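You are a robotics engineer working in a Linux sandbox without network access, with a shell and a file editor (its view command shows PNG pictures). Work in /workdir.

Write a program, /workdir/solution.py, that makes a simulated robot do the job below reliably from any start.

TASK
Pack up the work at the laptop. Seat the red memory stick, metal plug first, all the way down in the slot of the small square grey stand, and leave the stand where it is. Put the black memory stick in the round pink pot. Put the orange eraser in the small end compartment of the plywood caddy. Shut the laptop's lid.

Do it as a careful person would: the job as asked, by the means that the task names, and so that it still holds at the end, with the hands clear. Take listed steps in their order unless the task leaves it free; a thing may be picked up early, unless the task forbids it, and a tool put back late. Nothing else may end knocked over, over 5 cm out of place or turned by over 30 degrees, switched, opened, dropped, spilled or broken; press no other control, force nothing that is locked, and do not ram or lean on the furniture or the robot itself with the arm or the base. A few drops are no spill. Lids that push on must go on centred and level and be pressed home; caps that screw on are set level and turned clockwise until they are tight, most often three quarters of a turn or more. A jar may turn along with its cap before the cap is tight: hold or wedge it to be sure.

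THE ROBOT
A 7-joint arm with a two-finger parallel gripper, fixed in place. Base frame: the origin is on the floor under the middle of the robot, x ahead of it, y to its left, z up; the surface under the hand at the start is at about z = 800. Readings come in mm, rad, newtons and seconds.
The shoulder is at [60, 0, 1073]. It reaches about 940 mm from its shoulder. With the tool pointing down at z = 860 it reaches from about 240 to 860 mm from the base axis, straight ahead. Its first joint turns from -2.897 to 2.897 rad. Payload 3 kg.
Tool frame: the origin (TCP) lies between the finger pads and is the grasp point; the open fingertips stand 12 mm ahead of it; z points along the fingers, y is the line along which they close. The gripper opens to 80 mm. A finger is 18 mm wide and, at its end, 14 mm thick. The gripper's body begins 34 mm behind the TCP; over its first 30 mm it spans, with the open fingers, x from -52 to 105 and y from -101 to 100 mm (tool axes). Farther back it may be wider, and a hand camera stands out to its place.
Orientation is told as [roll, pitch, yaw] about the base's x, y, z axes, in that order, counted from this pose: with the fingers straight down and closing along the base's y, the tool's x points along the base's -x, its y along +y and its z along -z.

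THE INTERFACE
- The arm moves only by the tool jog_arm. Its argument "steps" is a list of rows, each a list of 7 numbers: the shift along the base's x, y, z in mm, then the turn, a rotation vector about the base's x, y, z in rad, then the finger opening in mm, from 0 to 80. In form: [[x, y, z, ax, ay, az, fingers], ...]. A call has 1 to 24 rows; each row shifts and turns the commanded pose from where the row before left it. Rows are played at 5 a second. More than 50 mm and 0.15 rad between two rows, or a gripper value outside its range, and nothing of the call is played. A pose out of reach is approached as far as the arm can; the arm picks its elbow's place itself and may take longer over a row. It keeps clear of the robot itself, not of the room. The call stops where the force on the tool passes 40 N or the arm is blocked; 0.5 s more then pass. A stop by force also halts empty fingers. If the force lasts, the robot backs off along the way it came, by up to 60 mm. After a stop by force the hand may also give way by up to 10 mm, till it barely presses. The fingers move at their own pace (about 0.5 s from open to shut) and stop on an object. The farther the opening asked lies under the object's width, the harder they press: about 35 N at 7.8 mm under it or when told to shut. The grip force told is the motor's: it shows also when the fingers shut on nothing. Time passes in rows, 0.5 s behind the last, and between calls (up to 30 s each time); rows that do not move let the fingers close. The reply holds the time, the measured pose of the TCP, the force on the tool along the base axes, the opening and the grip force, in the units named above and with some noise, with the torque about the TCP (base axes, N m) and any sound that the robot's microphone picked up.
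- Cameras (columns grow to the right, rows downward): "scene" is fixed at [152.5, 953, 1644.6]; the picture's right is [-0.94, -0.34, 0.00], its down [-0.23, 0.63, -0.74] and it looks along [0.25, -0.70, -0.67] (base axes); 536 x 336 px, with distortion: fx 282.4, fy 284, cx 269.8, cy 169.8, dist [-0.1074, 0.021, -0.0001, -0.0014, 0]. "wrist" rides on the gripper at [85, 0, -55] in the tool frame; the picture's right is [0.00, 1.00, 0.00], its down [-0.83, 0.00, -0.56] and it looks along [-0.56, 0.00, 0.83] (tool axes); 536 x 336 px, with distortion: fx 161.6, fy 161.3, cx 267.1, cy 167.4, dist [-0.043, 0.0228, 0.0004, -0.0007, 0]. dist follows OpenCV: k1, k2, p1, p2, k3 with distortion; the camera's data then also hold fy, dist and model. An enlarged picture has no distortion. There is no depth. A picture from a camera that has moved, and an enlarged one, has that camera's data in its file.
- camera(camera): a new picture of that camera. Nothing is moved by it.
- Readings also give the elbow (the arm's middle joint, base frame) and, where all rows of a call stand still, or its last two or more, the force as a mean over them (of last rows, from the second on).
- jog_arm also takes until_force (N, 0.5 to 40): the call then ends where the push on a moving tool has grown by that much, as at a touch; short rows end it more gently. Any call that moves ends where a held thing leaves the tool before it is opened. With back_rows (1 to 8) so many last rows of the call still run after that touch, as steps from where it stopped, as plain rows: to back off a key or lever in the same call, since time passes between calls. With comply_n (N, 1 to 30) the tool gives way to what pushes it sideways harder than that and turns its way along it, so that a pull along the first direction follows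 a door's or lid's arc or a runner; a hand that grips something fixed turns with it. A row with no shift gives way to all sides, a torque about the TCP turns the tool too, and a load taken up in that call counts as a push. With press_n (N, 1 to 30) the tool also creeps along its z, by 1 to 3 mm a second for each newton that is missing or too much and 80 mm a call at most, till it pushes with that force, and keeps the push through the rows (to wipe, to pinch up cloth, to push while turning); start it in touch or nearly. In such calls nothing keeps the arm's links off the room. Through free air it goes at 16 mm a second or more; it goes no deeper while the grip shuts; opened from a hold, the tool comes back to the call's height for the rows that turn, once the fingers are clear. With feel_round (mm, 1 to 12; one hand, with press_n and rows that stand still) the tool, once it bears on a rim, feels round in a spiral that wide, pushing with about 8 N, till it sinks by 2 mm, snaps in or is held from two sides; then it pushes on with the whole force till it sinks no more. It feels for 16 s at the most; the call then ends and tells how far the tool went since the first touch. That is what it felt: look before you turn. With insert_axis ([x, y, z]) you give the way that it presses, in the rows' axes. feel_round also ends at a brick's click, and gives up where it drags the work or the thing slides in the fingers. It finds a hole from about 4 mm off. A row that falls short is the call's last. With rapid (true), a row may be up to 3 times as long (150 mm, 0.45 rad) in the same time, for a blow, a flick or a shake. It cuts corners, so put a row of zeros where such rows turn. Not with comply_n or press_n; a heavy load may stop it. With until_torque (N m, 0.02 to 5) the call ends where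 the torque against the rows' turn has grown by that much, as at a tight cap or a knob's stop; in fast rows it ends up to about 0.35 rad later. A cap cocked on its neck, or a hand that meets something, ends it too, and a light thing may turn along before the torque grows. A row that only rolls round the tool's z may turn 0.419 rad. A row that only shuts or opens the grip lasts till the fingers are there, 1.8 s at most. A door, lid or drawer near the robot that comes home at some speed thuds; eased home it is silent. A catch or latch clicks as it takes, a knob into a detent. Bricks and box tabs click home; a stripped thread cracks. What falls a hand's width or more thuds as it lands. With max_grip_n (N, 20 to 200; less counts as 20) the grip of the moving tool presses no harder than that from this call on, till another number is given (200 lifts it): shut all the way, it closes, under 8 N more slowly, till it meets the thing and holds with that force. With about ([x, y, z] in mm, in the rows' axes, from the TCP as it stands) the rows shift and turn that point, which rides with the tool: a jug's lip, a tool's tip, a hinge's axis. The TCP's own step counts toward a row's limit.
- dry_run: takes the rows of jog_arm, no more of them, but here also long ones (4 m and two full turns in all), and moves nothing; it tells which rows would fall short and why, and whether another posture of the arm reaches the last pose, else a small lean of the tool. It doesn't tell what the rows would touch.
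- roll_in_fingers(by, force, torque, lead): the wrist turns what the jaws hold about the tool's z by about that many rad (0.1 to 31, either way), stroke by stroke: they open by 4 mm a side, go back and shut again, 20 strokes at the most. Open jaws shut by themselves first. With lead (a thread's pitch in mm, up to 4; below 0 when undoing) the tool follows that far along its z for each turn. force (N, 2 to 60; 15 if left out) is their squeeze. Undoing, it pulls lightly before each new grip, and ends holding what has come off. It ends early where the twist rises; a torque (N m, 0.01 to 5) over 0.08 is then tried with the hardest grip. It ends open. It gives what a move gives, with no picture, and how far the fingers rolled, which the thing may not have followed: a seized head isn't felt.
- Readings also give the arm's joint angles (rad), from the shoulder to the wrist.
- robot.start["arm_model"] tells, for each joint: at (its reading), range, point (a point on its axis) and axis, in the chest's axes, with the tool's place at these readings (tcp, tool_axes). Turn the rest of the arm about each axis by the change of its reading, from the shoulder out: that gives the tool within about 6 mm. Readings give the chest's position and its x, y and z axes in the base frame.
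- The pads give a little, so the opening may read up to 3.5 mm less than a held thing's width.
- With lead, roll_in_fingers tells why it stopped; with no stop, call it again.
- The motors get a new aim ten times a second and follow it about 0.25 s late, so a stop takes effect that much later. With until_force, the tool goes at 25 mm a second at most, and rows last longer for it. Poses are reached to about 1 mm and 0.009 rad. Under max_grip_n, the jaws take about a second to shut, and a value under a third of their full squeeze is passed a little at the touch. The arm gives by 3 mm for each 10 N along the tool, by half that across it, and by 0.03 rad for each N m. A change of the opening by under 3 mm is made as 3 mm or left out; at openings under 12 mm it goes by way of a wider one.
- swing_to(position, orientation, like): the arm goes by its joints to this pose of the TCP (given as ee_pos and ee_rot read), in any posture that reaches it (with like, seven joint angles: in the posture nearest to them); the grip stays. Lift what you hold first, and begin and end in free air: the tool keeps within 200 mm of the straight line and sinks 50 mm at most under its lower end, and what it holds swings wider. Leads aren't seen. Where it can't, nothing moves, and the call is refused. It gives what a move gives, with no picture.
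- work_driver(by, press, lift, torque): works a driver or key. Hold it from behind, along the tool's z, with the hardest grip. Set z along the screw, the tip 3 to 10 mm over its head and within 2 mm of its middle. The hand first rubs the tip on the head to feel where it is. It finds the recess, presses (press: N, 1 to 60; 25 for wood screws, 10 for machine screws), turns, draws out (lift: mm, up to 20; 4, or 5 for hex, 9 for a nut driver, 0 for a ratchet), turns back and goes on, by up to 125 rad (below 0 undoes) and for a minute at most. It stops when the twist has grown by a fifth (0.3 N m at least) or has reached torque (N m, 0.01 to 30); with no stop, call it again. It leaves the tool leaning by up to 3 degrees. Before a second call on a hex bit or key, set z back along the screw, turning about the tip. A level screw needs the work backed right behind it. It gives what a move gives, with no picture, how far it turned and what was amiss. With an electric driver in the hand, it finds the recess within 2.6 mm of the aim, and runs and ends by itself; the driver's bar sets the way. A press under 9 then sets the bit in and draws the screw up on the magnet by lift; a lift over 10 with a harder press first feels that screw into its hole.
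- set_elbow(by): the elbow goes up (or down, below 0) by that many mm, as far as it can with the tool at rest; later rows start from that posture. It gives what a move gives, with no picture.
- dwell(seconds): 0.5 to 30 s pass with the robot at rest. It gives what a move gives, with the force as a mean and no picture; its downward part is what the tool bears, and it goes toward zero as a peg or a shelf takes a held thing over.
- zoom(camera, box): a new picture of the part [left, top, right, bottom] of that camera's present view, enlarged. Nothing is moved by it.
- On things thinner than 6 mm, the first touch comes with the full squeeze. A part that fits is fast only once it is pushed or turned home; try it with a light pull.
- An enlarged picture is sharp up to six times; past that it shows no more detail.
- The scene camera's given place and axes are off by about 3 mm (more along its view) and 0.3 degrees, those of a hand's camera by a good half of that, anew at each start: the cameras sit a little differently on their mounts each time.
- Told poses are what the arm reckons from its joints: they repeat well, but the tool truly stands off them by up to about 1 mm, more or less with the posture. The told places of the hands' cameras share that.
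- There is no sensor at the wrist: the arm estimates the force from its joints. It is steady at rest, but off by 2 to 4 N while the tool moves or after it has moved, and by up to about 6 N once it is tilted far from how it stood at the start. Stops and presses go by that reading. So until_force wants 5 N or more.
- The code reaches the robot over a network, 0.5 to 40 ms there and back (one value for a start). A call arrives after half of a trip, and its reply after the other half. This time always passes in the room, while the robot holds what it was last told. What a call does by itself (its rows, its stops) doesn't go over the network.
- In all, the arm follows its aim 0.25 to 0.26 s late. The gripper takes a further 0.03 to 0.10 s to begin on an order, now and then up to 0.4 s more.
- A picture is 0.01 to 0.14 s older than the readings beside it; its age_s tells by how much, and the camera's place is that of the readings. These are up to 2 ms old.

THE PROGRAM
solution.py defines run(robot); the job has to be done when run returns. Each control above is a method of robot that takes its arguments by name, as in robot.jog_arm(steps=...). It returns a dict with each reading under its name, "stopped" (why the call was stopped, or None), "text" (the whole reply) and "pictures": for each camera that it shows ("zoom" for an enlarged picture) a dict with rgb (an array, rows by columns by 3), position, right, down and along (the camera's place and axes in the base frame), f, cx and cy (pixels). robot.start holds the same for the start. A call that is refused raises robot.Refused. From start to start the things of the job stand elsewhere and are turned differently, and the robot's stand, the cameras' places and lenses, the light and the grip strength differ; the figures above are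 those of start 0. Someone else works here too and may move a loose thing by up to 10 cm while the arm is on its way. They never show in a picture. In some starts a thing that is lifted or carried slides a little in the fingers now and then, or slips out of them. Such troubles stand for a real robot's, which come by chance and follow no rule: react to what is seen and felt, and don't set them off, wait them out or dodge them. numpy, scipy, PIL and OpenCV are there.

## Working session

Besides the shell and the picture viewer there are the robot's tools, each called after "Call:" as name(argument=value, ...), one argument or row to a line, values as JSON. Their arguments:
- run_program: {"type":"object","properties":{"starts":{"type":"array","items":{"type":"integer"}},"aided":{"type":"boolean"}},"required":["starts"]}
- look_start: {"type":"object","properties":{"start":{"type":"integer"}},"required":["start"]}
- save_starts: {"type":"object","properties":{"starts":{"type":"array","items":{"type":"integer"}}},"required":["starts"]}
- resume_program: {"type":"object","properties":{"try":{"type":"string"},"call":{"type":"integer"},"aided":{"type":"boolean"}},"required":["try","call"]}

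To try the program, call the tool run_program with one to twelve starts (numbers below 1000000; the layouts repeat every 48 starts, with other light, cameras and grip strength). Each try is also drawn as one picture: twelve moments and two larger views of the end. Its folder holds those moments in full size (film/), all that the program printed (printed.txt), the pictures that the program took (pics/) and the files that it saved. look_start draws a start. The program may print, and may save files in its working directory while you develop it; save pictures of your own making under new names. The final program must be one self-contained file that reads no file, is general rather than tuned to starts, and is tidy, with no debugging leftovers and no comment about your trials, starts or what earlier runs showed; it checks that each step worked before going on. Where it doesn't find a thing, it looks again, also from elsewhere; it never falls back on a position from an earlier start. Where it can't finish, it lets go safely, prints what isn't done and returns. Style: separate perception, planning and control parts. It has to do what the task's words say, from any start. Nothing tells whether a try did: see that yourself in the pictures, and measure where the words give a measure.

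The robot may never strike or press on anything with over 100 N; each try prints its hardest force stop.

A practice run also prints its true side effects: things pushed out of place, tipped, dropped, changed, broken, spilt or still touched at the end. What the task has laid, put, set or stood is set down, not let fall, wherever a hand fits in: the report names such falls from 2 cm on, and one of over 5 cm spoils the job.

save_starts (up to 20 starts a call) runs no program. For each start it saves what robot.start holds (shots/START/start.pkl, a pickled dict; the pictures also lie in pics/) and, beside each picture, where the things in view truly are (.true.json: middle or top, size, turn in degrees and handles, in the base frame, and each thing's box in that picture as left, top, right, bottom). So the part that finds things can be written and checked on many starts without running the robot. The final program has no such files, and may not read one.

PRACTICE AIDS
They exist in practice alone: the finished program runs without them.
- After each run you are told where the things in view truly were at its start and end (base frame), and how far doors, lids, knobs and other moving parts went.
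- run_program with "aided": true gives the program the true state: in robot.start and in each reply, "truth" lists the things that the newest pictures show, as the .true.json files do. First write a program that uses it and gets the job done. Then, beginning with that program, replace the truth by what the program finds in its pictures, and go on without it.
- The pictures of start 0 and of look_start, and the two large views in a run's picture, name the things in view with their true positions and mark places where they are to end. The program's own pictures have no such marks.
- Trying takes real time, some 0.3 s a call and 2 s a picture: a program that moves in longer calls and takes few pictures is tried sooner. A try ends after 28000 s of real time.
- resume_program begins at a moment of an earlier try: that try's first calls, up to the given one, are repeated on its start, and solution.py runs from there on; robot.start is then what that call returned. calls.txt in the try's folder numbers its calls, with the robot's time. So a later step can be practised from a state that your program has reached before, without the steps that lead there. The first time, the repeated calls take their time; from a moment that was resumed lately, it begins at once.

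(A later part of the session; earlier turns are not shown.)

```bash
cd /workdir && sed -n 1,340p src/50_plan.py
```

```text
# ======================================================================================
# Planning
# ======================================================================================

RANDOM = np.random.default_rng(0)


class NoWay(Exception):
    """A step can't be planned or carried out as things stand."""


class NotFound(NoWay):
    """A thing doesn't show anywhere."""


@dataclass
class Load:
    """A thing in the hand: its shape, its pose in the tool's frame, and its width between the jaws."""
    shape: Shape
    in_tool: Pose
    width: float

    def spheres(self):
        outline = self.shape.outline()
        return np.c_[self.in_tool.place(outline[:, :3]), outline[:, 3]]


@dataclass
class Reach:
    """A pose for the tool, the straight way into it, and the posture in which that way begins."""
    tool: Pose
    way_out: np.ndarray
    joints: np.ndarray
    cost: float
    clearance: float
    index: int

    @property
    def entry(self):
        return self.tool.shifted(self.way_out)


def shortfall(value, wanted):
    """0 where the value is at least what is wanted, rising to 1 where it is 0."""
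    return (np.maximum(wanted - value, 0) / wanted) ** 2


def finger_corners(opening):
    x, y, side = grid([-FINGER_HALF_WIDTH, FINGER_HALF_WIDTH], [0, 14], [-1, 1])
    return np.c_[x, side * (opening / 2 + y), np.full(len(x), FINGER_TIP)]


class Space:
    """Clearances and postures of the arm among the things of a scene."""
    LAST_JOINT_VALUES = np.arange(JOINT_LOW[6] + 0.02, JOINT_HIGH[6], 0.035)

    def __init__(self, scene, opening, load=None, without=(), horizon=55.0):
        self.plan, self.barred, self.horizon = scene.plan, scene.barred, horizon
        self.boxes = scene.obstacles(without)
        self.fingers = finger_spheres(opening)
        self.carried = load.spheres() if load else np.zeros((0, 4))

    def from_boxes(self, centres, radii):
        """Least distance, up to the horizon, of each set of spheres (N, K, 3) from the things."""
        least = np.full(len(centres), self.horizon)
        middle = centres.mean(0)
        sweep = norm(centres - middle).max(0) + radii + self.horizon
        for box in self.boxes:
            close = box.distance(middle) < sweep
            if close.any():
                least = np.minimum(least, (box.distance(centres[:, close]) - radii[close]).min(-1))
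        return least

    def _from_clutter(self, centres, radii, layer, top):
        beside = self.plan.read(layer, centres)
        return (np.hypot(beside, np.maximum(centres[..., 2] - top, 0)) - radii).min(-1)

    def _solid_clearance(self, centres, radii):
        least = np.minimum(self.from_boxes(centres, radii), (centres[..., 2] - radii).min(-1) - TABLE)
        for layer in self.plan.layers[1:] if self.plan else ():
            least = np.minimum(least, self._from_clutter(centres, radii, *layer))
        return np.minimum(least, self_clearance(centres, radii))

    def _arm_clearance(self, joints):
        spheres = arm_spheres(joints)
        return np.minimum(self._solid_clearance(*spheres), shoulder_clearance(joints, *spheres))

    def hand_clearance(self, tools):
        """Least distance of the hand and its load from things; only fingers and load may near the table."""
        body = self._solid_clearance(tools.place(HAND_SPHERES[:, :3]), HAND_SPHERES[:, 3])
        tip = np.vstack([self.fingers, self.carried])
        return np.minimum(body, self.from_boxes(tools.place(tip[:, :3]), tip[:, 3]))

    def clutter_cost(self, tools):
        """The height of low clutter is only roughly known, so a hand close over it is second best."""
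        if not self.plan:
            return 0.0
        gap = self._from_clutter(tools.place(HAND_SPHERES[:, :3]), HAND_SPHERES[:, 3], *self.plan.layers[0])
        return 3 * np.minimum(shortfall(gap, 10), 4)

    def clearance(self, joints):
        """Least distance of the whole arm, with fingers and load, from everything."""
        tools, _ = arm_frames(joints)
        hand = np.vstack([HAND_SPHERES, self.fingers, self.carried])
        centres = tools.place(hand[:, :3])
        least = np.minimum.reduce([self._solid_clearance(centres, hand[:, 3]), self._arm_clearance(joints),
                                   shoulder_clearance(joints, centres, hand[:, 3])])
        if self.plan:
            least = np.minimum(least, self._from_clutter(centres, hand[:, 3], *self.plan.layers[0]))
        return least

    def _is_barred(self, joints):
        return (np.abs(joints[..., None, :] - np.reshape(self.barred, (-1, 7))).max(-1) < 0.2).any(-1)

    def posture_cost(self, joints):
        _, frames = arm_frames(joints)
        margin = np.minimum(joints - JOINT_LOW, JOINT_HIGH - joints)
        margin[..., 3] = np.minimum(2.5 * (JOINT_HIGH[3] - joints[..., 3]), 0.8 * (joints[..., 3] - 0.5))
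        gap = self._arm_clearance(joints)
        elbow_low = np.maximum(SHOULDER[2] + 80 - frames["elbow"][..., 2], 0) / 40
        ruled_out = (gap < 6) | (margin.min(-1) < 0.08) | self._is_barred(joints)
        return (5 * shortfall(margin, 0.3).sum(-1) + 8 * shortfall(gap, 35) + np.where(ruled_out, np.inf, 0)
                + 2 * frames["elbow_axis"][..., 2] ** 2 + elbow_low + 0.25 * joints[..., 2] ** 2
                + 0.1 * joints[..., 4] ** 2 + 1.5 * shortfall(np.abs(joints[..., 5]), 0.3))

    def best_postures(self, tools, near, pull=0.1, last_joint=None):
        """For each pose the posture of least cost, and that cost, which is infinite where there is none."""
        options = postures(tools, self.LAST_JOINT_VALUES if last_joint is None else last_joint)
        costs = np.full(options.shape[:2], np.inf)
        real = ~np.isnan(options[..., 0])
        if real.any():
            costs[real] = self.posture_cost(options[real])
            away = np.abs(options - np.reshape(near, (-1, 1, 7))).sum(-1)
            costs[real] += pull * away[real]
        rows, best = np.arange(len(costs)), costs.argmin(1)
        return options[rows, best], costs[rows, best]

    def follow(self, tools, joints):
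        """The postures in which the arm gets to these poses by a short move from the given postures."""
        joints = np.reshape(joints, (-1, 7))
        found, costs = self.best_postures(tools, joints, 3.0, joints[:, 6:] + np.linspace(-0.45, 0.45, 37))
        moved = np.abs(found - joints)
        smooth = np.isfinite(costs) & (np.nan_to_num(moved, nan=9).max(-1) < 1.0)
        return found, np.where(smooth, costs - 3.0 * np.nan_to_num(moved).sum(-1), np.inf)

    def _entry_postures(self, tools, ways_out, near, pull):
        """The postures in which to begin the ways into these poses, and their costs. Each is the best at one end
        of its way that also does for the other end."""
        at_goal, goal_cost = self.best_postures(tools, near, pull)
        if not ways_out.any():
            return at_goal, 1.3 * goal_cost
        before, cost_before = self.follow(tools.shifted(ways_out), np.nan_to_num(at_goal))
        at_entry, entry_cost = self.best_postures(tools.shifted(ways_out), near, pull)
        _, cost_after = self.follow(tools, np.nan_to_num(at_entry))
        costs = 0.65 * np.array([goal_cost + cost_before, entry_cost + cost_after])
        return np.where((costs[0] < costs[1])[:, None], before, at_entry), costs.min(0)

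    def choose(self, tools, ways_out, costs, near, wanted=12.0, least=2.0, pull=0.1, limit=400):
        """The best of many candidate poses, each with its straight way out and its own cost."""
        ways_out = np.broadcast_to(ways_out, tools.p.shape)
        costs = np.broadcast_to(costs, len(tools.p)) + np.where(within_reach(tools), 0, np.inf)
        gap = np.full(len(costs), np.inf)
        for share in np.linspace(0, 1, 1 + int(np.ceil(norm(ways_out).max() / 12))):
            alive = np.flatnonzero(np.isfinite(costs) & (gap >= least))
            if len(alive):
                gap[alive] = np.minimum(gap[alive], self.hand_clearance(tools[alive].shifted(share * ways_out[alive])))
        alive = np.flatnonzero(np.isfinite(costs) & (gap >= least))
        if not len(alive):
            raise NoWay("the hand has no room")
        so_far = costs[alive] + 10 * shortfall(gap[alive], wanted) + self.clutter_cost(tools[alive])
        order, best = np.argsort(so_far)[:limit], None
        for begin in range(0, len(order), 20):
            batch = order[begin:begin + 20]
            if best and so_far[batch[0]] >= best.cost:
                break
            index = alive[batch]
            at_entry, posture_costs = self._entry_postures(tools[index], ways_out[index], near, pull)
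            total = so_far[batch] + posture_costs
            k = total.argmin()
            if np.isfinite(total[k]) and (best is None or total[k] < best.cost):
                best = Reach(tools[index[k]], ways_out[index[k]], at_entry[k], total[k], gap[index[k]], index[k])
        if best is None:
            raise NoWay("the arm can't reach it")
        return best

    def _retreats(self, joints):
        """Postures on straight ways from a posture into free air: up, towards the robot, and back along the tool."""
        tool, _ = arm_frames(joints)
        inward = -level(heading(tool.p - SHOULDER))
        ways = unit(np.array([UP, UP + inward, 0.3 * UP + inward, 0.3 * UP - tool.R[:, 2]]))
        found, last = [], np.tile(joints, (len(ways), 1))
        for distance in (35, 80, 140, 210):
            last, costs = self.follow(Pose(tool.p + distance * ways, np.tile(tool.R, (len(ways), 1, 1))), last)
            last, ways = last[np.isfinite(costs)], ways[np.isfinite(costs)]
            found += list(last)
            if not len(ways):
                break
        return found

    def _transit_clearance(self, joints):
        """As clearance, but the bench counts as much nearer, for loose things on it may have been moved."""
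        tip = np.vstack([self.fingers, self.carried])
        lowest = arm_frames(joints)[0].place(tip[:, :3])[..., 2].min(-1)
        return np.minimum(self.clearance(joints), (lowest - TABLE) / 3.5)

    def route(self, start, goal):
        """Postures through which the arm swings clear of things, by a wide margin if it can."""
        for wanted in (25.0, 14.0, 8.0):
            way = self._search_route(start, goal, wanted)
            if way:
                return way
        raise NoWay("there is no clear way for the arm")

    def _search_route(self, start, goal, wanted):
        """The shortest way over a lazily tested roadmap, or None."""
        ends = np.array([start, goal])
        places, gaps = arm_frames(ends)[0].p, self._transit_clearance(ends)

        def are_clear(joints):
            """Near the route's ends less distance is due."""
            from_ends = norm(arm_frames(joints)[0].p[:, None] - places)
            due = np.minimum(wanted, (gaps - 0.3 * np.abs(gaps) - 0.5 + 0.1 * from_ends).min(1))
            return (self._transit_clearance(joints) >= due) & ~(self._is_barred(joints) & (from_ends[:, 0] > 60))

        def is_open(a, b):
            joints = a + np.linspace(0, 1, 3 + int(np.abs(b - a).max() / 0.03))[:, None] * (b - a)
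            return are_clear(joints[1::6]).all() and are_clear(joints).all()

        if is_open(start, goal):
            return [goal]
        nodes, tested = np.array([start, goal] + self._retreats(start) + self._retreats(goal)), {}
        for spread in (0.15, 0.25, 0.4, 0.6):
            a, b = nodes[RANDOM.integers(len(nodes), size=(2, 70))]
            more = a + RANDOM.random((70, 1)) * (b - a) + RANDOM.normal(0, spread, (70, 7))
            more = np.clip(more, JOINT_LOW + 0.1, JOINT_HIGH - 0.1)
            nodes = np.vstack([nodes, more[are_clear(more)][:30]])
            way = shortest_way(nodes, is_open, tested)
            if way:
                return way
        return None


def shortest_way(nodes, is_open, tested, patience=250):
    """The nodes on the shortest way from node 0 to node 1, testing only the legs that it would take."""
    lengths = 0.3 + norm((nodes[:, None] - nodes) * [1.5, 1.5, 1, 1, 0.6, 0.6, 0.4])
    for _ in range(patience):
        for (a, b), is_clear in tested.items():
            if not is_clear:
                lengths[a, b] = lengths[b, a] = np.inf
        _, before = dijkstra(lengths, indices=1, return_predecessors=True)
        if before[0] < 0:
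            return None
        way = [0]
        while way[-1] != 1:
            way.append(before[way[-1]])
        for leg in map(frozenset, zip(way, way[1:])):
            if leg not in tested:
                tested[leg] = is_open(*nodes[list(leg)])
            if not tested[leg]:
                break
        else:
            return list(nodes[way[1:]])
    return None


def in_short_legs(way, longest=0.9):
    """The postures after the first on a way, so close together that the arm keeps to the straight legs."""
    for start, end in zip(way, way[1:]):
        yield from np.linspace(start, end, 1 + int(np.ceil(np.abs(end - start).max() / longest)))[1:]


def within_reach(tools):
    """A quick test: can the wrist lie near enough to the shoulder, and not too near?"""
    z = tools.R[..., 2]
    span = tools.p - TOOL_LENGTH * z - SHOULDER
    along = dot(span, z)
    across = norm(span - along[..., None] * z)
    return (np.hypot(along, across - WRIST_OFFSET) < 716) & (np.hypot(along, across + WRIST_OFFSET) > 215)


# ----- looking -----

def plan_look(space, outline, distances, near, slants=(0, 12, 24, 36)):
    """A pose from which the hand's camera looks down on all these points, at the slant that comes first if it
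    can, with nothing in between."""
    target = outline.mean(0)
    yaw, pitch, distance, k, side = grid(np.arange(16) * np.pi / 8, rad([0, 14, 28]), distances, range(len(slants)), [-1, 0, 1])
    R, lean = turn_z(yaw) @ turn_y(pitch) @ TOOL_DOWN, rad(slants)[k]
    back = -level(heading(target - SHOULDER) + side * rad(70)) * np.sin(lean)[:, None] + np.cos(lean)[:, None] * UP
    cameras = target + distance[:, None] * back
    seen = (outline - cameras[:, None]) @ R @ CAMERA_IN_TOOL.R
    right, down = np.moveaxis(seen[..., :2] / np.maximum(seen[..., 2:], 1), -1, 0)
    in_hand = CAMERA_IN_TOOL.local(space.carried[:, :3])
    lowest = np.min(in_hand[:, 1] / in_hand[:, 2], initial=0.2)
    outside = np.max([np.abs(right) - 0.95, -0.97 - down, down - lowest, 0 * down], (0, 2))
    costs = 1.25 * k + 0.02 * (distance - min(distances)) + 0.5 * pitch + 40 * outside
    costs[(outside > 0.3) | ((lean == 0) & (side != 0))] = np.inf
    alive, points = np.isfinite(costs), np.vstack([target, outline])
    lines = points + np.linspace(0.3, 1, 12)[:, None, None, None] * (cameras[alive, None] - points)
    hidden = np.zeros(lines.shape[1:3], bool)
    for box in space.boxes:
        hidden |= (box.distance(lines) < 10).any(0)
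    costs[alive] += 8 * hidden.mean(1) + 20 * hidden[:, 0]
    return space.choose(Pose(cameras - R @ CAMERA_IN_TOOL.p, R), np.zeros(3), costs, near, wanted=35, least=15,
                        pull=0.5, limit=160)


def plan_survey(space, azimuth, near, pitch=0.0):
    """A pose high over the bench from which the hand's camera takes in the part that lies this way;
    with a pitch, the wall behind it."""
    radius, height = grid([360, 400, 320], [1150, 1200])
    R = turn_z(azimuth) @ turn_y(-pitch) @ TOOL_DOWN
    places = SHOULDER * [1, 1, 0] + radius[:, None] * level(azimuth) + height[:, None] * UP
    tools = Pose(places + TOOL_LENGTH * (R[:, 2] + UP), np.broadcast_to(R, (len(places), 3, 3)))
    return space.choose(tools, np.zeros(3), np.arange(len(places)), near, wanted=50, least=30)


# ----- picking up -----

@dataclass
class Grasps:
    """Candidate grasps of one thing: its pose, the tool's poses, a cost for each, and the width gripped."""
    thing: Pose
    tools: Pose
    costs: np.ndarray
    width: float

    def load(self, shape, index):
        return Load(shape, self.tools[index].inverse() @ self.thing, self.width)


def lying_grasps(shape, pose, tilts, pointing=(1, -1), forward=0.0, costs=0.0):
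    """Grasps across a lying thing. The tool leans so that its fingers point towards the thing's end
    `pointing` (+1 or -1), which sticks out; they hold it at the other end, or `forward` of that, with the
    camera on either side."""
    flat = abs(pose.R[2, 2]) > 0.7
    half_height, width = (shape.half[2], 2 * shape.half[1]) if flat else (shape.half[1], 2 * shape.half[2])
    k, end, camera_ahead = grid(np.arange(len(tilts)), pointing, [False, True])
```

```bash
cd /workdir && sed -n 341,660p src/50_plan.py
```

```text
    tilt, cost = rad(tilts)[k], np.broadcast_to(costs, len(tilts))[k]
    along = pose.yaw + np.where(end > 0, 0, np.pi)
    R = turn_z(along) @ turn_y(-tilt) @ turn_z(np.pi * camera_ahead) @ TOOL_DOWN
    rear = np.where(end > 0, shape.holdable[0], -shape.holdable[1])
    inset = np.interp(tilt, rad([0, 12, 25, 50]), [-8.0, -4.0, 4.0, 7.0]) + 0.5 * (half_height - 4) + forward
    floor_gap = 1.5 + 0.3 * (half_height - 4)
    lowest_corner = pose.p + (rear + inset)[:, None] * level(along) + (floor_gap - half_height) * UP
    corner = np.c_[np.where(camera_ahead, -1, 1) * FINGER_HALF_WIDTH, 0 * tilt, FINGER_TIP + 0 * tilt]
    tools = Pose(lowest_corner - (R @ corner[..., None])[..., 0], R)
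    return Grasps(pose, tools, cost, width)


def end_to_end_grasps(shape, pose):
    """Grasps of a lying thing by its two ends, for where the hand has no room across it."""
    tilt, flip = grid(rad([0, -12, 12, -25, 25, -40, 40]), [0, np.pi])
    R = turn_z(pose.yaw + np.pi / 2 + flip) @ turn_y(tilt) @ TOOL_DOWN
    half_height = shape.half[2] if abs(pose.R[2, 2]) > 0.7 else shape.half[1]
    tips = pose.place(shape.middle) + (1.5 - half_height + FINGER_HALF_WIDTH * np.abs(np.sin(tilt)))[:, None] * UP
    tools = Pose(tips - FINGER_TIP * R[..., 2], R)
    return Grasps(pose, tools, 3 + 3 * np.abs(tilt), shape.ends[1] - shape.ends[0])


def open_for(width):
    return min(width + 18, WIDE_OPEN)


def pick_way_out(tools):
    return 45 * unit(UP - 0.6 * tools.R[..., 2])


def plan_pick(scene, shape, grasps, index, near, cost=0.0):
    space = Space(scene, open_for(grasps.width), without=[shape.name])
    tools = grasps.tools[[index]]
    return space.choose(tools, pick_way_out(tools), cost, near, wanted=11, least=3)


@dataclass
class Transfer:
    pick: Reach
    load: Load
    place: Reach

    @property
    def cost(self):
        return self.pick.cost + self.place.cost


def plan_transfer(scene, shape, families, near, plan_place, good_enough=0.0):
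    """Of all grasps in these families, the one for which picking and placing together cost least."""
    picks, best, reason = [], None, NoWay("it has no grasp")
    for grasps in families:
        for index, cost in enumerate(grasps.costs):
            try:
                picks.append((plan_pick(scene, shape, grasps, index, near, cost), grasps.load(shape, index)))
            except NoWay as error:
                reason = error
    for pick, load in sorted(picks, key=lambda option: option[0].cost):
        if best and best.cost <= pick.cost + good_enough:
            break
        try:
            transfer = Transfer(pick, load, plan_place(scene, load, pick.joints))
        except NoWay as error:
            reason = error
            continue
        if best is None or transfer.cost < best.cost:
            best = transfer
    if best is None:
        raise reason
    return best


# ----- setting down on the bench -----

def free_spots(scene, near_to, without, count=14, room=45.0):
    """Points of bare bench in easy reach, well away from everything, with a cost for each."""
    x, y = grid(np.arange(-300, 700, 25.0), np.arange(-700, 701, 25.0))
    spots = np.c_[x, y, np.full(len(x), TABLE + 5)]
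    gap = scene.plan.read(scene.plan.to_covered, spots)
    for box in scene.obstacles(without):
        gap = np.minimum(gap, box.distance(spots))
    from_base = norm(spots[:, :2] - SHOULDER[:2])
    costs = norm(spots[:, :2] - near_to[:2]) / 200 + 4 * shortfall(gap, 2 * room) + ((from_base - 430) / 130) ** 2
    chosen = []
    for k in np.argsort(costs):
        if gap[k] >= room and all(norm(spots[k] - spots[j]) > 45 for j in chosen):
            chosen.append(k)
            if len(chosen) == count:
                break
    if not chosen:
        raise NoWay("there is no free spot on the bench")
    return spots[chosen] - 5 * UP, costs[chosen]


def poses_on_spots(spots, spot_costs, attitude, height):
    """A thing in this attitude, turned every way on each spot; the poses and their costs."""
    k, yaw = grid(np.arange(len(spots)), np.arange(0, 2 * np.pi, np.pi / 8))
    return Pose(spots[k] + height * UP, turn_z(yaw) @ attitude), spot_costs[k]


def plan_stand_up(scene, load, near):
    """Where and how to stand the stick on its plug."""
    name = [load.shape.name]
    things, costs = poses_on_spots(*free_spots(scene, arm_frames(near)[0].p, name), PLUG_DOWN, load.shape.ends[1])
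    space = Space(scene, open_for(load.width), load, without=name)
    return space.choose(things @ load.in_tool.inverse(), 45 * UP, costs, near, wanted=13, least=4, pull=0.25)


def plan_lay_down(scene, load, near):
    """Where and how to lay the thing down so that it is easy to take again with a leaning hand."""
    shape, name = load.shape, [load.shape.name]
    flat = abs(load.in_tool.R[2, 2]) > abs(load.in_tool.R[2, 1])
    attitude = np.eye(3) if flat else turn_x(np.pi / 2)
    if (attitude @ load.in_tool.R.T)[2, 2] > 0:
        attitude = attitude @ turn_x(np.pi)
    if abs(load.in_tool.R[2, 0]) > 0.75:
        raise NoWay("it can't be laid down from this grasp")
    spots = free_spots(scene, arm_frames(near)[0].p, name)
    things, costs = poses_on_spots(*spots, attitude, shape.half[2 if flat else 1])
    lying = Pose.flat(0, 0, 0, 0)
    leaning = lying_grasps(shape, lying, [42], [1]).tools[1] if shape is ERASER else lying_grasps(shape, lying, [29], [1]).tools[0]
    space = Space(scene, open_for(load.width), without=name)
    again = Pose(things.p, turn_z(things.yaw)) @ leaning
    costs = costs + space.best_postures(again, near, 0.0)[1] + 10 * shortfall(space.hand_clearance(again), 11)
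    space = Space(scene, open_for(load.width), load, without=name)
    return space.choose(things @ load.in_tool.inverse(), 45 * UP, costs, near, wanted=11, least=3, pull=0.25)


def plan_relocation(scene, shape, near):
    """Moves a thing that can't be taken well where it lies to a free spot. If need be the jaws come at it askew,
    and turn it as they shut."""
    lying, to_middle = scene.poses[shape.name], (shape.holdable[1] - shape.holdable[0]) / 2 - 1
    for skews in ([0], [-12, 12], [-24, 24]):
        families = []
        for skew in turn_z(rad(skews)):
            pose = Pose(lying.place(shape.middle) - skew @ lying.R @ shape.middle, skew @ lying.R)
            families += [lying_grasps(shape, pose, [0], [1], to_middle), end_to_end_grasps(shape, pose),
                         lying_grasps(shape, pose, [12, 25, 42], costs=2.0)]
        with suppress(NoWay):
            return plan_transfer(scene, shape, families, near, plan_lay_down, good_enough=8)
    raise NoWay(f"the hand can't get at the {shape.name}")


# ----- the stand -----

def upright_grasps(pose):
    """Grasps of a stick that stands on its plug: from above, across its width, leaning either way."""
    tilt, flip = grid(rad([0, 10, -10, 20, 30, 40]), [0, np.pi])
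    R = turn_z(heading(pose.R[:, 1]) + np.pi / 2 + flip) @ turn_y(-tilt) @ TOOL_DOWN
    tools = Pose(pose.p + (10 + 2 * np.abs(np.sin(tilt)))[:, None] * UP - 3.5 * R[..., 2], R)
    return Grasps(pose, tools, 3 * np.abs(tilt), 2 * RED_STICK.half[1])


PLUG_LEAN = rad([5, 12])      # along the slot and across it
SLOT_CORNERS = np.stack(grid([1, -1], [1, -1], [0]), -1)


def corner_first(corner, past, height, lean=1.0):
    """The pose of the plug's tip in the stand's frame when the stick leans so that this corner of it is the lowest.
    That corner is at this height, and so far past the same corner of the slot."""
    along, across = lean * PLUG_LEAN * corner[:2]
    R = turn_x(-across) @ turn_y(along)
    return Pose(corner * (np.r_[SLOT_HALF, 0] + past) + height * UP - R @ (corner * np.r_[RED_STICK.tip, 0]), R)


def plan_seat(scene, load, near):
    """The tool's pose with the stick home in the slot, and the way down to it. The index tells the corner of the
    slot towards which the hand has room to lean."""
    stand, (turned, k) = scene.poses["stand"], grid([0, np.pi], range(len(SLOT_CORNERS)))
    in_stand = seated_stick(Pose.flat(0, 0, 0, 0), turned) @ load.in_tool.inverse()
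    leans = [stand @ corner_first(corner, 0, PLUG_LENGTH) for corner in SLOT_CORNERS[k]]
    leaning = Pose(np.array([lean.p for lean in leans]), np.array([lean.R for lean in leans])) @ in_stand
    space = Space(scene, open_for(load.width), without=[load.shape.name, "stand"])
    gap = space.hand_clearance(leaning) - 2
    costs = np.where(gap > 3, 10 * shortfall(gap, 20) + 0.5 * space.best_postures(leaning, near, 0)[1], np.inf)
    reach = space.choose(stand @ in_stand, 50 * UP, costs, near, wanted=20, least=3)
    return replace(reach, index=k[reach.index])


def plan_push(scene, near):
    """The shut fingertips on top of the seated stick, with the camera facing its broad side."""
    stand = scene.poses["stand"]
    flip, tilt = grid([0, np.pi], rad([0, 15, -15, 30]))
    R = turn_z(stand.yaw + np.pi / 2 + flip) @ turn_y(-tilt) @ TOOL_DOWN
    top = seated_stick(stand).place([RED_STICK.ends[0], 0, 0])
    space = Space(scene, 0, without=[RED_STICK.name, "stand"])
    return space.choose(Pose(top - FINGER_TIP * R[..., 2], R), 32 * UP, 10 * np.abs(tilt), near, wanted=20, pull=0.3)


# ----- the pot and the caddy -----

POT_RELEASE, CADDY_RELEASE = 8.0, 7.0      # how much the jaws open to let go


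def fall_cost(fall):
    return fall / 6 + np.maximum(fall - 15, 0) / 2.5 + np.maximum(fall - 40, 0)


def plan_into_pot(scene, load, near):
    """The stick hangs steeply in the pot, as low as the fingers, which can't follow it in, allow."""
    pot, shape, opening = scene.poses["pot"], load.shape, load.width + POT_RELEASE
    yaw, pitch = grid(np.arange(0, 2 * np.pi, np.pi / 12), rad(np.arange(-80, 81, 5)))
    R = turn_z(yaw) @ turn_y(pitch) @ TOOL_DOWN
    ends = load.in_tool.place([[x, 0, 0] for x in shape.ends])
    tip, tail = ends[np.argsort(-norm(ends))]
    along = R @ unit(tip - tail)
    lowest_finger = (finger_corners(opening) @ R[:, 2].T).min(0)
    lowest_stick = (load.spheres()[:, :3] @ R[:, 2].T).min(0)
    height = np.maximum(POT_HEIGHT + 3 - lowest_finger, POT_FLOOR + 1 - lowest_stick)
    in_pot = (R @ tip - 18 * along) * [1, 1, 0]
    tools = Pose(pot.p - in_pot + height[:, None] * UP, R)
    fall = height + (R @ load.in_tool.place(shape.middle))[:, 2] - POT_HEIGHT / 2
    from_pot = Space(Scene({"pot": pot}), opening).from_boxes(tools.place(HAND_SPHERES[:, :3]), HAND_SPHERES[:, 3])
    costs = fall_cost(fall) + 10 * shortfall(from_pot, 8) + 4 * (1 + along[:, 2])
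    costs[(along[:, 2] > -np.sin(rad(58))) | (from_pot < 3)] = np.inf
    space = Space(scene, opening, without=[shape.name, "pot"])
    return space.choose(tools, 58 * UP, costs, near, wanted=12, least=3, pull=0.15)


def plan_into_caddy(scene, load, near):
    """Searches the tool's poses for one that holds the eraser low in the end compartment, clear of the walls."""
    caddy = scene.poses["caddy"]
    space = Space(scene, load.width + CADDY_RELEASE, load, without=[load.shape.name], horizon=12.0)
    (x0, y0), (x1, y1) = COMPARTMENT
    outward = level(heading(caddy.place([x1, 0, 0]) - SHOULDER))
    middle, corners = load.in_tool.place(load.shape.middle), load.spheres()[:, :3]

    def candidates(values):
        x, y, lift, yaw, lean_x, lean_y, out_x, out_y = values.T
        lean = Rotation.from_rotvec(np.c_[lean_x, lean_y, 0 * x]).as_matrix()
        R = lean @ turn_z(yaw) @ TOOL_DOWN
        above_lowest = (R @ middle)[:, 2] - (corners @ R[:, 2].T).min(0)
        centre = caddy.place(np.c_[x, y, CADDY_FLOOR + lift + above_lowest])
        tools = Pose(centre - R @ middle, R)
        rise = np.maximum(CADDY_HEIGHT + 14 - CADDY_FLOOR - lift, 20)
        ways_out = rise[:, None] * np.c_[out_x, out_y, np.ones(len(x))]
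        fall = np.maximum(lift, lift + above_lowest - load.shape.half[2] - 8)
        return tools, ways_out, fall_cost(fall)

    def score(values):
        tools, ways_out, costs = candidates(values)
        gap = np.min([space.hand_clearance(tools.shifted(s * ways_out)) for s in (0, 0.15, 0.35, 0.6, 0.85, 1)], 0)
        stretch = np.max([stretched(tools.shifted(s * ways_out)) for s in (0, 1)], 0)
        return costs + 10 * shortfall(gap, 9) + 2 * np.maximum(4 - gap, 0) + np.maximum(stretch - 700, 0) ** 2 / 50

    low = np.array([x0 + 10, y0 + 10, 1.5, -np.inf, -1.2, -1.2, -0.9, -0.9])
    high = np.array([x1 - 10, y1 - 10, 45, np.inf, 1.2, 1.2, 0.9, 0.9])
    lean = rad(22) * np.cross(outward, UP)[:2]
    elites = []
    for yaw in caddy.yaw + np.arange(4) * np.pi / 2:
        mean = np.r_[(x0 + x1) / 2, 0, 14, yaw, lean, 0, 0]
        spread = np.diag(np.square([10, 22, 12, 0.35, 0.3, 0.3, 0.15, 0.15]))
        for generation in range(14):
            values = np.clip(RANDOM.multivariate_normal(mean, spread, 130), low, high)
            scores = score(values)
            elite = values[np.argsort(scores)[:20]]
            spread = 0.4 * spread + 0.6 * (elite - mean).T @ (elite - mean) / len(elite)
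            mean = elite.mean(0)
            if generation == 5 and scores.min() > 45:
                break
        elites.append(elite)
    return space.choose(*candidates(np.vstack(elites)), near, wanted=9, least=2.5, pull=0.1)


def stretched(tools):
    """The least distance from the shoulder to the wrist with the tool in these poses."""
    z = tools.R[..., 2]
    span = tools.p - TOOL_LENGTH * z - SHOULDER
    along = dot(span, z)
    return np.hypot(along, norm(span - along[..., None] * z) - WRIST_OFFSET)


# ----- the lid -----

LID_RUN_UP = rad(4)


def lid_arc(laptop, side, flip, hook, angles):
    """Poses in which the shut fingers draw the lid down. While it is steep they lie slanted over its edge, which
    also holds the laptop down on the bench; later their tips press on its back."""
    tilt, overlap = np.interp(angles, rad([10, 55]), [0, hook]), np.interp(angles, rad([0, 55, 100]), [30, 19, 13])
    edge = lid_frame(laptop, angles).place([[LAPTOP_DEPTH, side, -LID_BACK]])[:, 0]
    corner = edge - overlap[:, None] * lid_frame(laptop, np.minimum(angles, np.pi / 2 - tilt)).R[..., 0]
    R = laptop.R @ turn_y(-tilt) @ TOOL_DOWN
    return Pose(corner - R @ [FINGER_HALF_WIDTH, 0, FINGER_TIP], R @ turn_z(flip))


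def plan_shut_lid(scene, near):
    """The Reach behind the lid's edge, and the poses from there to the shut lid."""
    angles = np.r_[np.arange(scene.lid_angle + LID_RUN_UP, rad(5), -rad(2)), rad([4, 3, 2.5, 2, 0])]
    side, flip, hook = grid([0, 35, -35, 70, -70], [0, np.pi], rad([38, 28]))
    arcs = [lid_arc(scene.poses["laptop"], *way, angles) for way in zip(side, flip, hook)]
    costs, beside = np.abs(side) / 50 + 15 * (hook.max() - hook), Space(scene, 0, without=["laptop"])
    for k, arc in enumerate(arcs):
        gap, posture_costs = beside.hand_clearance(arc[::-4]).min(), beside.best_postures(arc[::-12], near, 0)[1]
        costs[k] += 10 * shortfall(gap, 25) + (posture_costs.mean() if gap > 5 else np.inf)
    starts = Pose(np.array([arc.p[0] for arc in arcs]), np.array([arc.R[0] for arc in arcs]))
    reach = Space(scene, 0).choose(starts, 50 * UP, costs, near, wanted=6, least=3)
    return reach, arcs[reach.index]


# ----- whole transfers -----

def plan_red_upright(scene, near):
    grasps = lying_grasps(RED_STICK, scene.poses[RED_STICK.name], [24, 29, 44, 47], [1])
    return plan_transfer(scene, RED_STICK, [grasps], near, plan_stand_up, good_enough=5)


def plan_red_into_stand(scene, near):
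    return plan_transfer(scene, RED_STICK, [upright_grasps(scene.poses[RED_STICK.name])], near, plan_seat)


def plan_black_into_pot(scene, near):
    pose = scene.poses[BLACK_STICK.name]
    grasps = upright_grasps(pose) if is_upright(pose) else lying_grasps(BLACK_STICK, pose, [0, 12, 24, 29, 44], [1])
    return plan_transfer(scene, BLACK_STICK, [grasps], near, plan_into_pot, good_enough=5)


def plan_eraser_into_caddy(scene, near):
    grasps = lying_grasps(ERASER, scene.poses[ERASER.name], [42, 25], costs=[0, 1.5])
    return plan_transfer(scene, ERASER, [grasps], near, plan_into_caddy, good_enough=13)
```

```bash
cd /workdir && cat src/60_arm.py src/61_hand.py src/62_scout.py
```

```text
# ======================================================================================
# Control
# ======================================================================================

class Arm:
    """The robot's controls. It keeps track of the commanded pose, from which all rows are counted."""
    ROWS_IN_CALL, TURN_IN_ROW = 24, 0.1

    def __init__(self, robot):
        self.robot = robot
        self._read(robot.start)
        self.aim, self.opening = self.tool, self.width
        self.lens, self.camera_offset = Lens.of(self.picture("wrist")), np.zeros(3)

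    def _read(self, reply):
        attitude = Rotation.from_euler("xyz", reply["ee_rot"]).as_matrix() @ TOOL_DOWN
        self.tool = Pose(np.array(reply["ee_pos"], float), attitude)
        self.joints = np.array(reply["joint angles"], float)
        self.width = float(reply["width"])

    def _call(self, control, **arguments):
        try:
            reply = getattr(self.robot, control)(**arguments)
        except self.robot.Refused as refusal:
            raise NoWay(f"the robot refused to move ({refusal})")
        if "ee_pos" in reply:
            self._read(reply)
        return reply

    def follow(self, path, **options):
        """Plays one row for each pose of the path. Tells whether the tool got to its end."""
        for begin in range(0, len(path.p), self.ROWS_IN_CALL):
            part = path[begin:begin + self.ROWS_IN_CALL]
            places, attitudes = np.vstack([self.aim.p, part.p]), np.concatenate([self.aim.R[None], part.R])
            turns = rotvec(attitudes[1:] @ np.swapaxes(attitudes[:-1], 1, 2))
            rows = np.c_[np.diff(places, axis=0), turns, np.full(len(turns), self.opening)]
            reply = self._call("jog_arm", steps=rows.tolist(), **options)
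            if reply["stopped"]:
                on_line = "on the row's line" in reply["stopped"]
                self.aim = nearest_on(Pose(places, attitudes), self.tool.p) if on_line else self.tool
                return False
            self.aim = part[-1]
        return True

    def line(self, goal, step=15.0, **options):
        """Goes straight to a pose. Tells whether the tool got there."""
        distance, angle = self.aim.gap(goal)
        rows = int(np.ceil(max(distance / step, angle / self.TURN_IN_ROW, 1)))
        return self.follow(self.aim.towards(goal, np.arange(1, rows + 1) / rows), **options)

    def shift(self, by, step=15.0, **options):
        return self.line(self.aim.shifted(by), step, **options)

    def rest(self, rows=2):
        self.follow(self.aim.towards(self.aim, np.zeros(rows)))

    def set_opening(self, opening):
        if abs(opening - self.opening) > 0.5:
            self.opening = float(opening)
            self.rest(3)

    def swing(self, joints):
        """Goes to a nearby posture. Tells whether the arm got there."""
        tool, _ = arm_frames(joints)
        angles = Rotation.from_matrix(tool.R @ TOOL_DOWN).as_euler("xyz")
        try:
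            reply = self._call("swing_to", position=tool.p.tolist(), orientation=angles.tolist(), like=joints.tolist())
        except NoWay:
            return False
        self.aim = self.tool if reply["stopped"] else tool
        return not reply["stopped"]

    def picture(self, camera):
        return self._call("camera", camera=camera)["pictures"][camera]

    def photo(self):
        return View(self.picture("wrist"), self.width, self.camera_offset)

    def close_up(self, point, radius):
        """An enlarged picture from the hand's camera that shows this much round a point."""
        box = self.lens.window((self.tool @ CAMERA_IN_TOOL).local(point), radius)
        picture = self._call("zoom", camera="wrist", box=box.tolist())["pictures"]["zoom"]
        return View(picture, self.width, self.camera_offset)


def nearest_on(path, point):
    """The pose on a path that lies nearest to a point."""
    steps = np.diff(path.p, axis=0)
    shares = np.clip(dot(point - path.p[:-1], steps) / np.maximum(dot(steps, steps), 1e-9), 0, 1)
    k = norm(path.p[:-1] + shares[:, None] * steps - point).argmin()
    return path[k].towards(path[k + 1], shares[k:k + 1])[0]


class Hand:
    """Takes the tool through the scene, picks things up and lets go of them, and knows what it holds."""

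    def __init__(self, arm, scene):
        self.arm, self.scene, self.load = arm, scene, None

    def space(self):
        return Space(self.scene, self.arm.width, self.load)

    def check_hold(self):
        """Notes the loss of a thing that has slipped out."""
        if self.load and self.arm.width < self.load.width - 5:
            name, self.load = self.load.shape.name, None
            self.scene.leads[name] = [self.arm.tool.p]
            raise NoWay(f"the {name} slipped out of the fingers")

    def travel(self, reach):
        """Goes to where the straight way into a pose begins."""
        for joints in in_short_legs([self.arm.joints] + self.space().route(self.arm.joints, reach.joints)):
            arrived = self.arm.swing(joints)
            self.check_hold()
            if not arrived:
                self.scene.barred.append(joints)
                raise NoWay("the arm didn't get through")

    def move_in(self, reach, slack, short_by=0.0):
        """Goes feelingly down the straight way into a pose. A touch within the slack of its end counts as arrival,
        and is told by False."""
        goal = reach.tool.shifted(short_by * UP)
        arrived = self.arm.line(goal, step=6, until_force=8)
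        self.check_hold()
        if not arrived and norm(self.arm.tool.p - goal.p) > slack:
            self.move_out(reach)
            raise NoWay("the hand met something on its way in")
        return arrived

    def move_out(self, reach):
        """Leaves by the way in, wherever along it the tool has got."""
        way = unit(reach.way_out)
        rest = (reach.entry.p - self.arm.aim.p) @ way
        if not self.arm.shift(rest * way, step=8, until_force=12):
            self.arm.line(reach.entry, step=4)
        self.check_hold()

    def take(self, reach, load):
        """From the beginning of the way in: grips a thing and lifts it."""
        if not self.move_in(reach, slack=3.5):
            self.arm.shift(1.2 * UP)
        self.arm.set_opening(0)
        if not -3.5 < self.arm.width - load.width < 2:
            self.arm.set_opening(open_for(load.width))
            self.move_out(reach)
            raise NoWay(f"the jaws didn't close on the {load.shape.name}")
        self.load = load
        del self.scene.poses[load.shape.name]
        self.arm.line(reach.entry)
        self.check_hold()

    def let_go(self, reach, opening):
        """Opens the jaws and leaves. Tells the pose in which the thing was let go."""
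        pose, self.load = self.arm.tool @ self.load.in_tool, None
        self.arm.set_opening(opening)
        self.move_out(reach)
        return pose

    def set_down(self, reach):
        """Lowers the load until the bench bears it, and lets go."""
        name = self.load.shape.name
        self.travel(reach)
        if self.move_in(reach, slack=8, short_by=6):
            self.arm.shift(-16 * UP, step=1, until_force=5)
        self.check_hold()
        self.scene.put(name, self.let_go(reach, open_for(self.load.width)))

    def get_empty(self):
        """Sets down whatever is held on a free spot of the bench."""
        self.check_hold()
        if self.load:
            held_by_its_end = abs(self.load.in_tool.R[2, 0]) > 0.75 and self.load.shape is not ERASER
            plan = plan_stand_up if held_by_its_end else plan_lay_down
            self.set_down(plan(self.scene, self.load, self.arm.joints))

    def give_up_load(self):
        """The last resort: lowers the load where the hand is, until something bears it, and lets go."""
        above = self.arm.aim
        self.arm.shift((TABLE - above.p[2]) * UP, step=5, until_force=5)
        self.arm.set_opening(min(self.arm.width + 10, WIDE_OPEN))
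        self.arm.line(above, until_force=12)
        self.load = None


class Scout:
    """Moves the hand's camera about to find things, and keeps the scene up to date."""
    # For each loose thing the height of its middle, the radius to take in, the camera's distances and its slants.
    LOOKS = {"caddy": (50, 160, [320, 370], (14, 26, 0, 38)), "pot": (25, 50, [200, 240], (0, 12, 24, 36))}
    SMALL_LOOK = (8, 45, [200, 240], (0, 12, 24, 36))
    SWEEP = ((0, 55), (-32, 0), (5, 0), (42, 0))      # azimuth from the bench's direction, and pitch, in degrees

    def __init__(self, hand):
        self.hand, self.arm, self.scene = hand, hand.arm, hand.scene
        self.doubted, self.trusted = set(), set()

    # ----- the room -----

    def sweep(self, direction):
        """Pictures of the wall and the bench, with their openings: an empty hand takes each with its fingers open
        and shut, so that they hide nothing."""
        pictures = []
        for azimuth, pitch in rad(self.SWEEP):
            self.hand.travel(plan_survey(self.hand.space(), direction + azimuth, self.arm.joints, pitch))
            openings = [WIDE_OPEN, 0] if self.arm.opening > WIDE_OPEN / 2 else [0, WIDE_OPEN]
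            for opening in [self.arm.opening] if self.hand.load else openings:
                self.arm.set_opening(opening)
                pictures.append((self.arm.picture("wrist"), self.arm.width))
        return pictures

    def survey(self):
        """Finds the bench, the laptop and every loose thing that shows, and maps what else is in the way."""
        bench = find_bench([View(self.arm.picture("scene")), self.arm.photo()])
        first = bench.yaw if bench else 0.0
        direction, laptop = first, None
        for next_try in rad([50, -50, 0]):
            pictures = self.sweep(direction)
            offsets = [camera_offset(View(*picture)) for picture in pictures if picture[1] > WIDE_OPEN / 2]
            self.arm.camera_offset = np.median(offsets, 0)
            views = [View(*picture, self.arm.camera_offset) for picture in pictures]
            bench = find_bench(views)
            laptop = spot_laptop(views, bench) if bench else None
            if laptop and abs(wrap(bench.yaw - direction)) < rad(15):
                break
            direction = bench.yaw if laptop else first + next_try
        if laptop is None:
            raise NotFound("the bench with the laptop was not found")
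        self.scene.poses.update(bench=bench, laptop=laptop)
        self._map(views)
        self.scene.leads = {name: likely_spots(views, name, bench) for name in SPOT_MARKS}
        for name in ("laptop", "caddy", "pot", "stand", "eraser", "black stick", "red stick"):
            with suppress(NoWay):
                self.inspect_laptop() if name == "laptop" else self.inspect(name, far_and_wide=False)
        self._map(views)

    def _map(self, views):
        self.scene.wall_fittings = []
        self.scene.plan, self.scene.wall_fittings = map_bench(views, self.scene), map_wall(views, self.scene)

    # ----- loose things -----

    def look_at(self, point, radius, distances, slants):
        ring = point + radius * level(np.arange(8) * np.pi / 4)
        self.hand.travel(plan_look(self.hand.space(), ring, distances, self.arm.joints, slants))
        return self.arm.close_up(point, radius + 22)

    def _whereabouts(self, name, far_and_wide):
        """Points at which to look for a thing: where it is expected, then what ever wider searches turn up."""
        bench = self.scene.poses["bench"]
        yield from self.scene.leads.get(name, [])
        yield from likely_spots([self.arm.photo()], name, bench, 2)
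        if far_and_wide:
            for aside in rad([0, 18]):
                views = [View(*picture, self.arm.camera_offset) for picture in self.sweep(bench.yaw + aside)]
                yield from likely_spots(views, name, bench, 4)
            yield from likely_spots([View(self.arm.picture("scene"))], name, bench, 2)

    def inspect(self, name, far_and_wide=True):
        """Finds a loose thing exactly, from close by."""
        height, radius, distances, slants = self.LOOKS.get(name, self.SMALL_LOOK)
        before, tried = self.scene.poses.get(name), []
        for point in self._whereabouts(name, far_and_wide):
            point = np.r_[point[:2], TABLE + height]
            again = sum(norm(point - other) < 20 for other in tried)
            tried.append(point)
            if again >= len(slants):
                continue
            try:
                view = self.look_at(point, radius, distances, np.roll(slants, -2 * again - again // 2))
            except NoWay:
                continue
            pose = find_loose(view, name, point, 0.8 * radius, self.scene)
            if pose:
                unmoved = before and norm(before.p - pose.p) < 3
                self.trusted = self.trusted | {name} if unmoved and name in self.doubted else self.trusted - {name}
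                self.doubted.discard(name)
                self.scene.put(name, pose)
                return pose
        raise NotFound(f"the {name} was not found")

    def confirms(self, name):
        """A last look from where the hand is: does the thing still lie where it was found? One that was doubted
        before, and then found unmoved, is trusted this once."""
        pose, (height, radius, *_) = self.scene.poses[name], self.LOOKS.get(name, self.SMALL_LOOK)
        view = self.arm.close_up(np.r_[pose.p[:2], max(pose.p[2], TABLE + height)], radius + 5)
        if is_still_at(view, name, pose) or name in self.trusted:
            self.trusted.discard(name)
            return True
        self.doubted.add(name)
        return False

    def sees_inside(self, container, point, radius, shows_thing):
        """Looks down into a container, from several sides if need be, for the thing that was put into it."""
        for slants in ((0, 12), (14, 0), (24, 12)):
            pose = self.scene.poses[container]
            if shows_thing(self.look_at(pose.place(point), radius, [200, 240], slants), pose):
                return True
            self.inspect(container)
        return False

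    # ----- the laptop -----

    def inspect_laptop(self):
        """Measures the laptop's pose and its lid's angle."""
        for slants in ((24, 36, 12, 48), (48, 36), (12, 0)):
            laptop = self.scene.poses["laptop"]
            lid_edge = lid_frame(laptop, self.scene.lid_angle).place([[LAPTOP_DEPTH, y * LAPTOP_HALF_WIDTH, 0] for y in (1, -1)])
            outline = np.vstack([laptop_base_box(laptop).corners()[1::2], lid_edge])
            self.hand.travel(plan_look(self.hand.space(), outline, [400, 460, 520], self.arm.joints, slants))
            view = self.arm.photo()
            pose = fit_laptop(view, spot_laptop([view], self.scene.poses["bench"]) or laptop)
            if pose:
                self.scene.poses["laptop"], self.scene.lid_angle = pose, find_lid_angle(view, pose)
                return
        raise NotFound("the laptop was not found")
```

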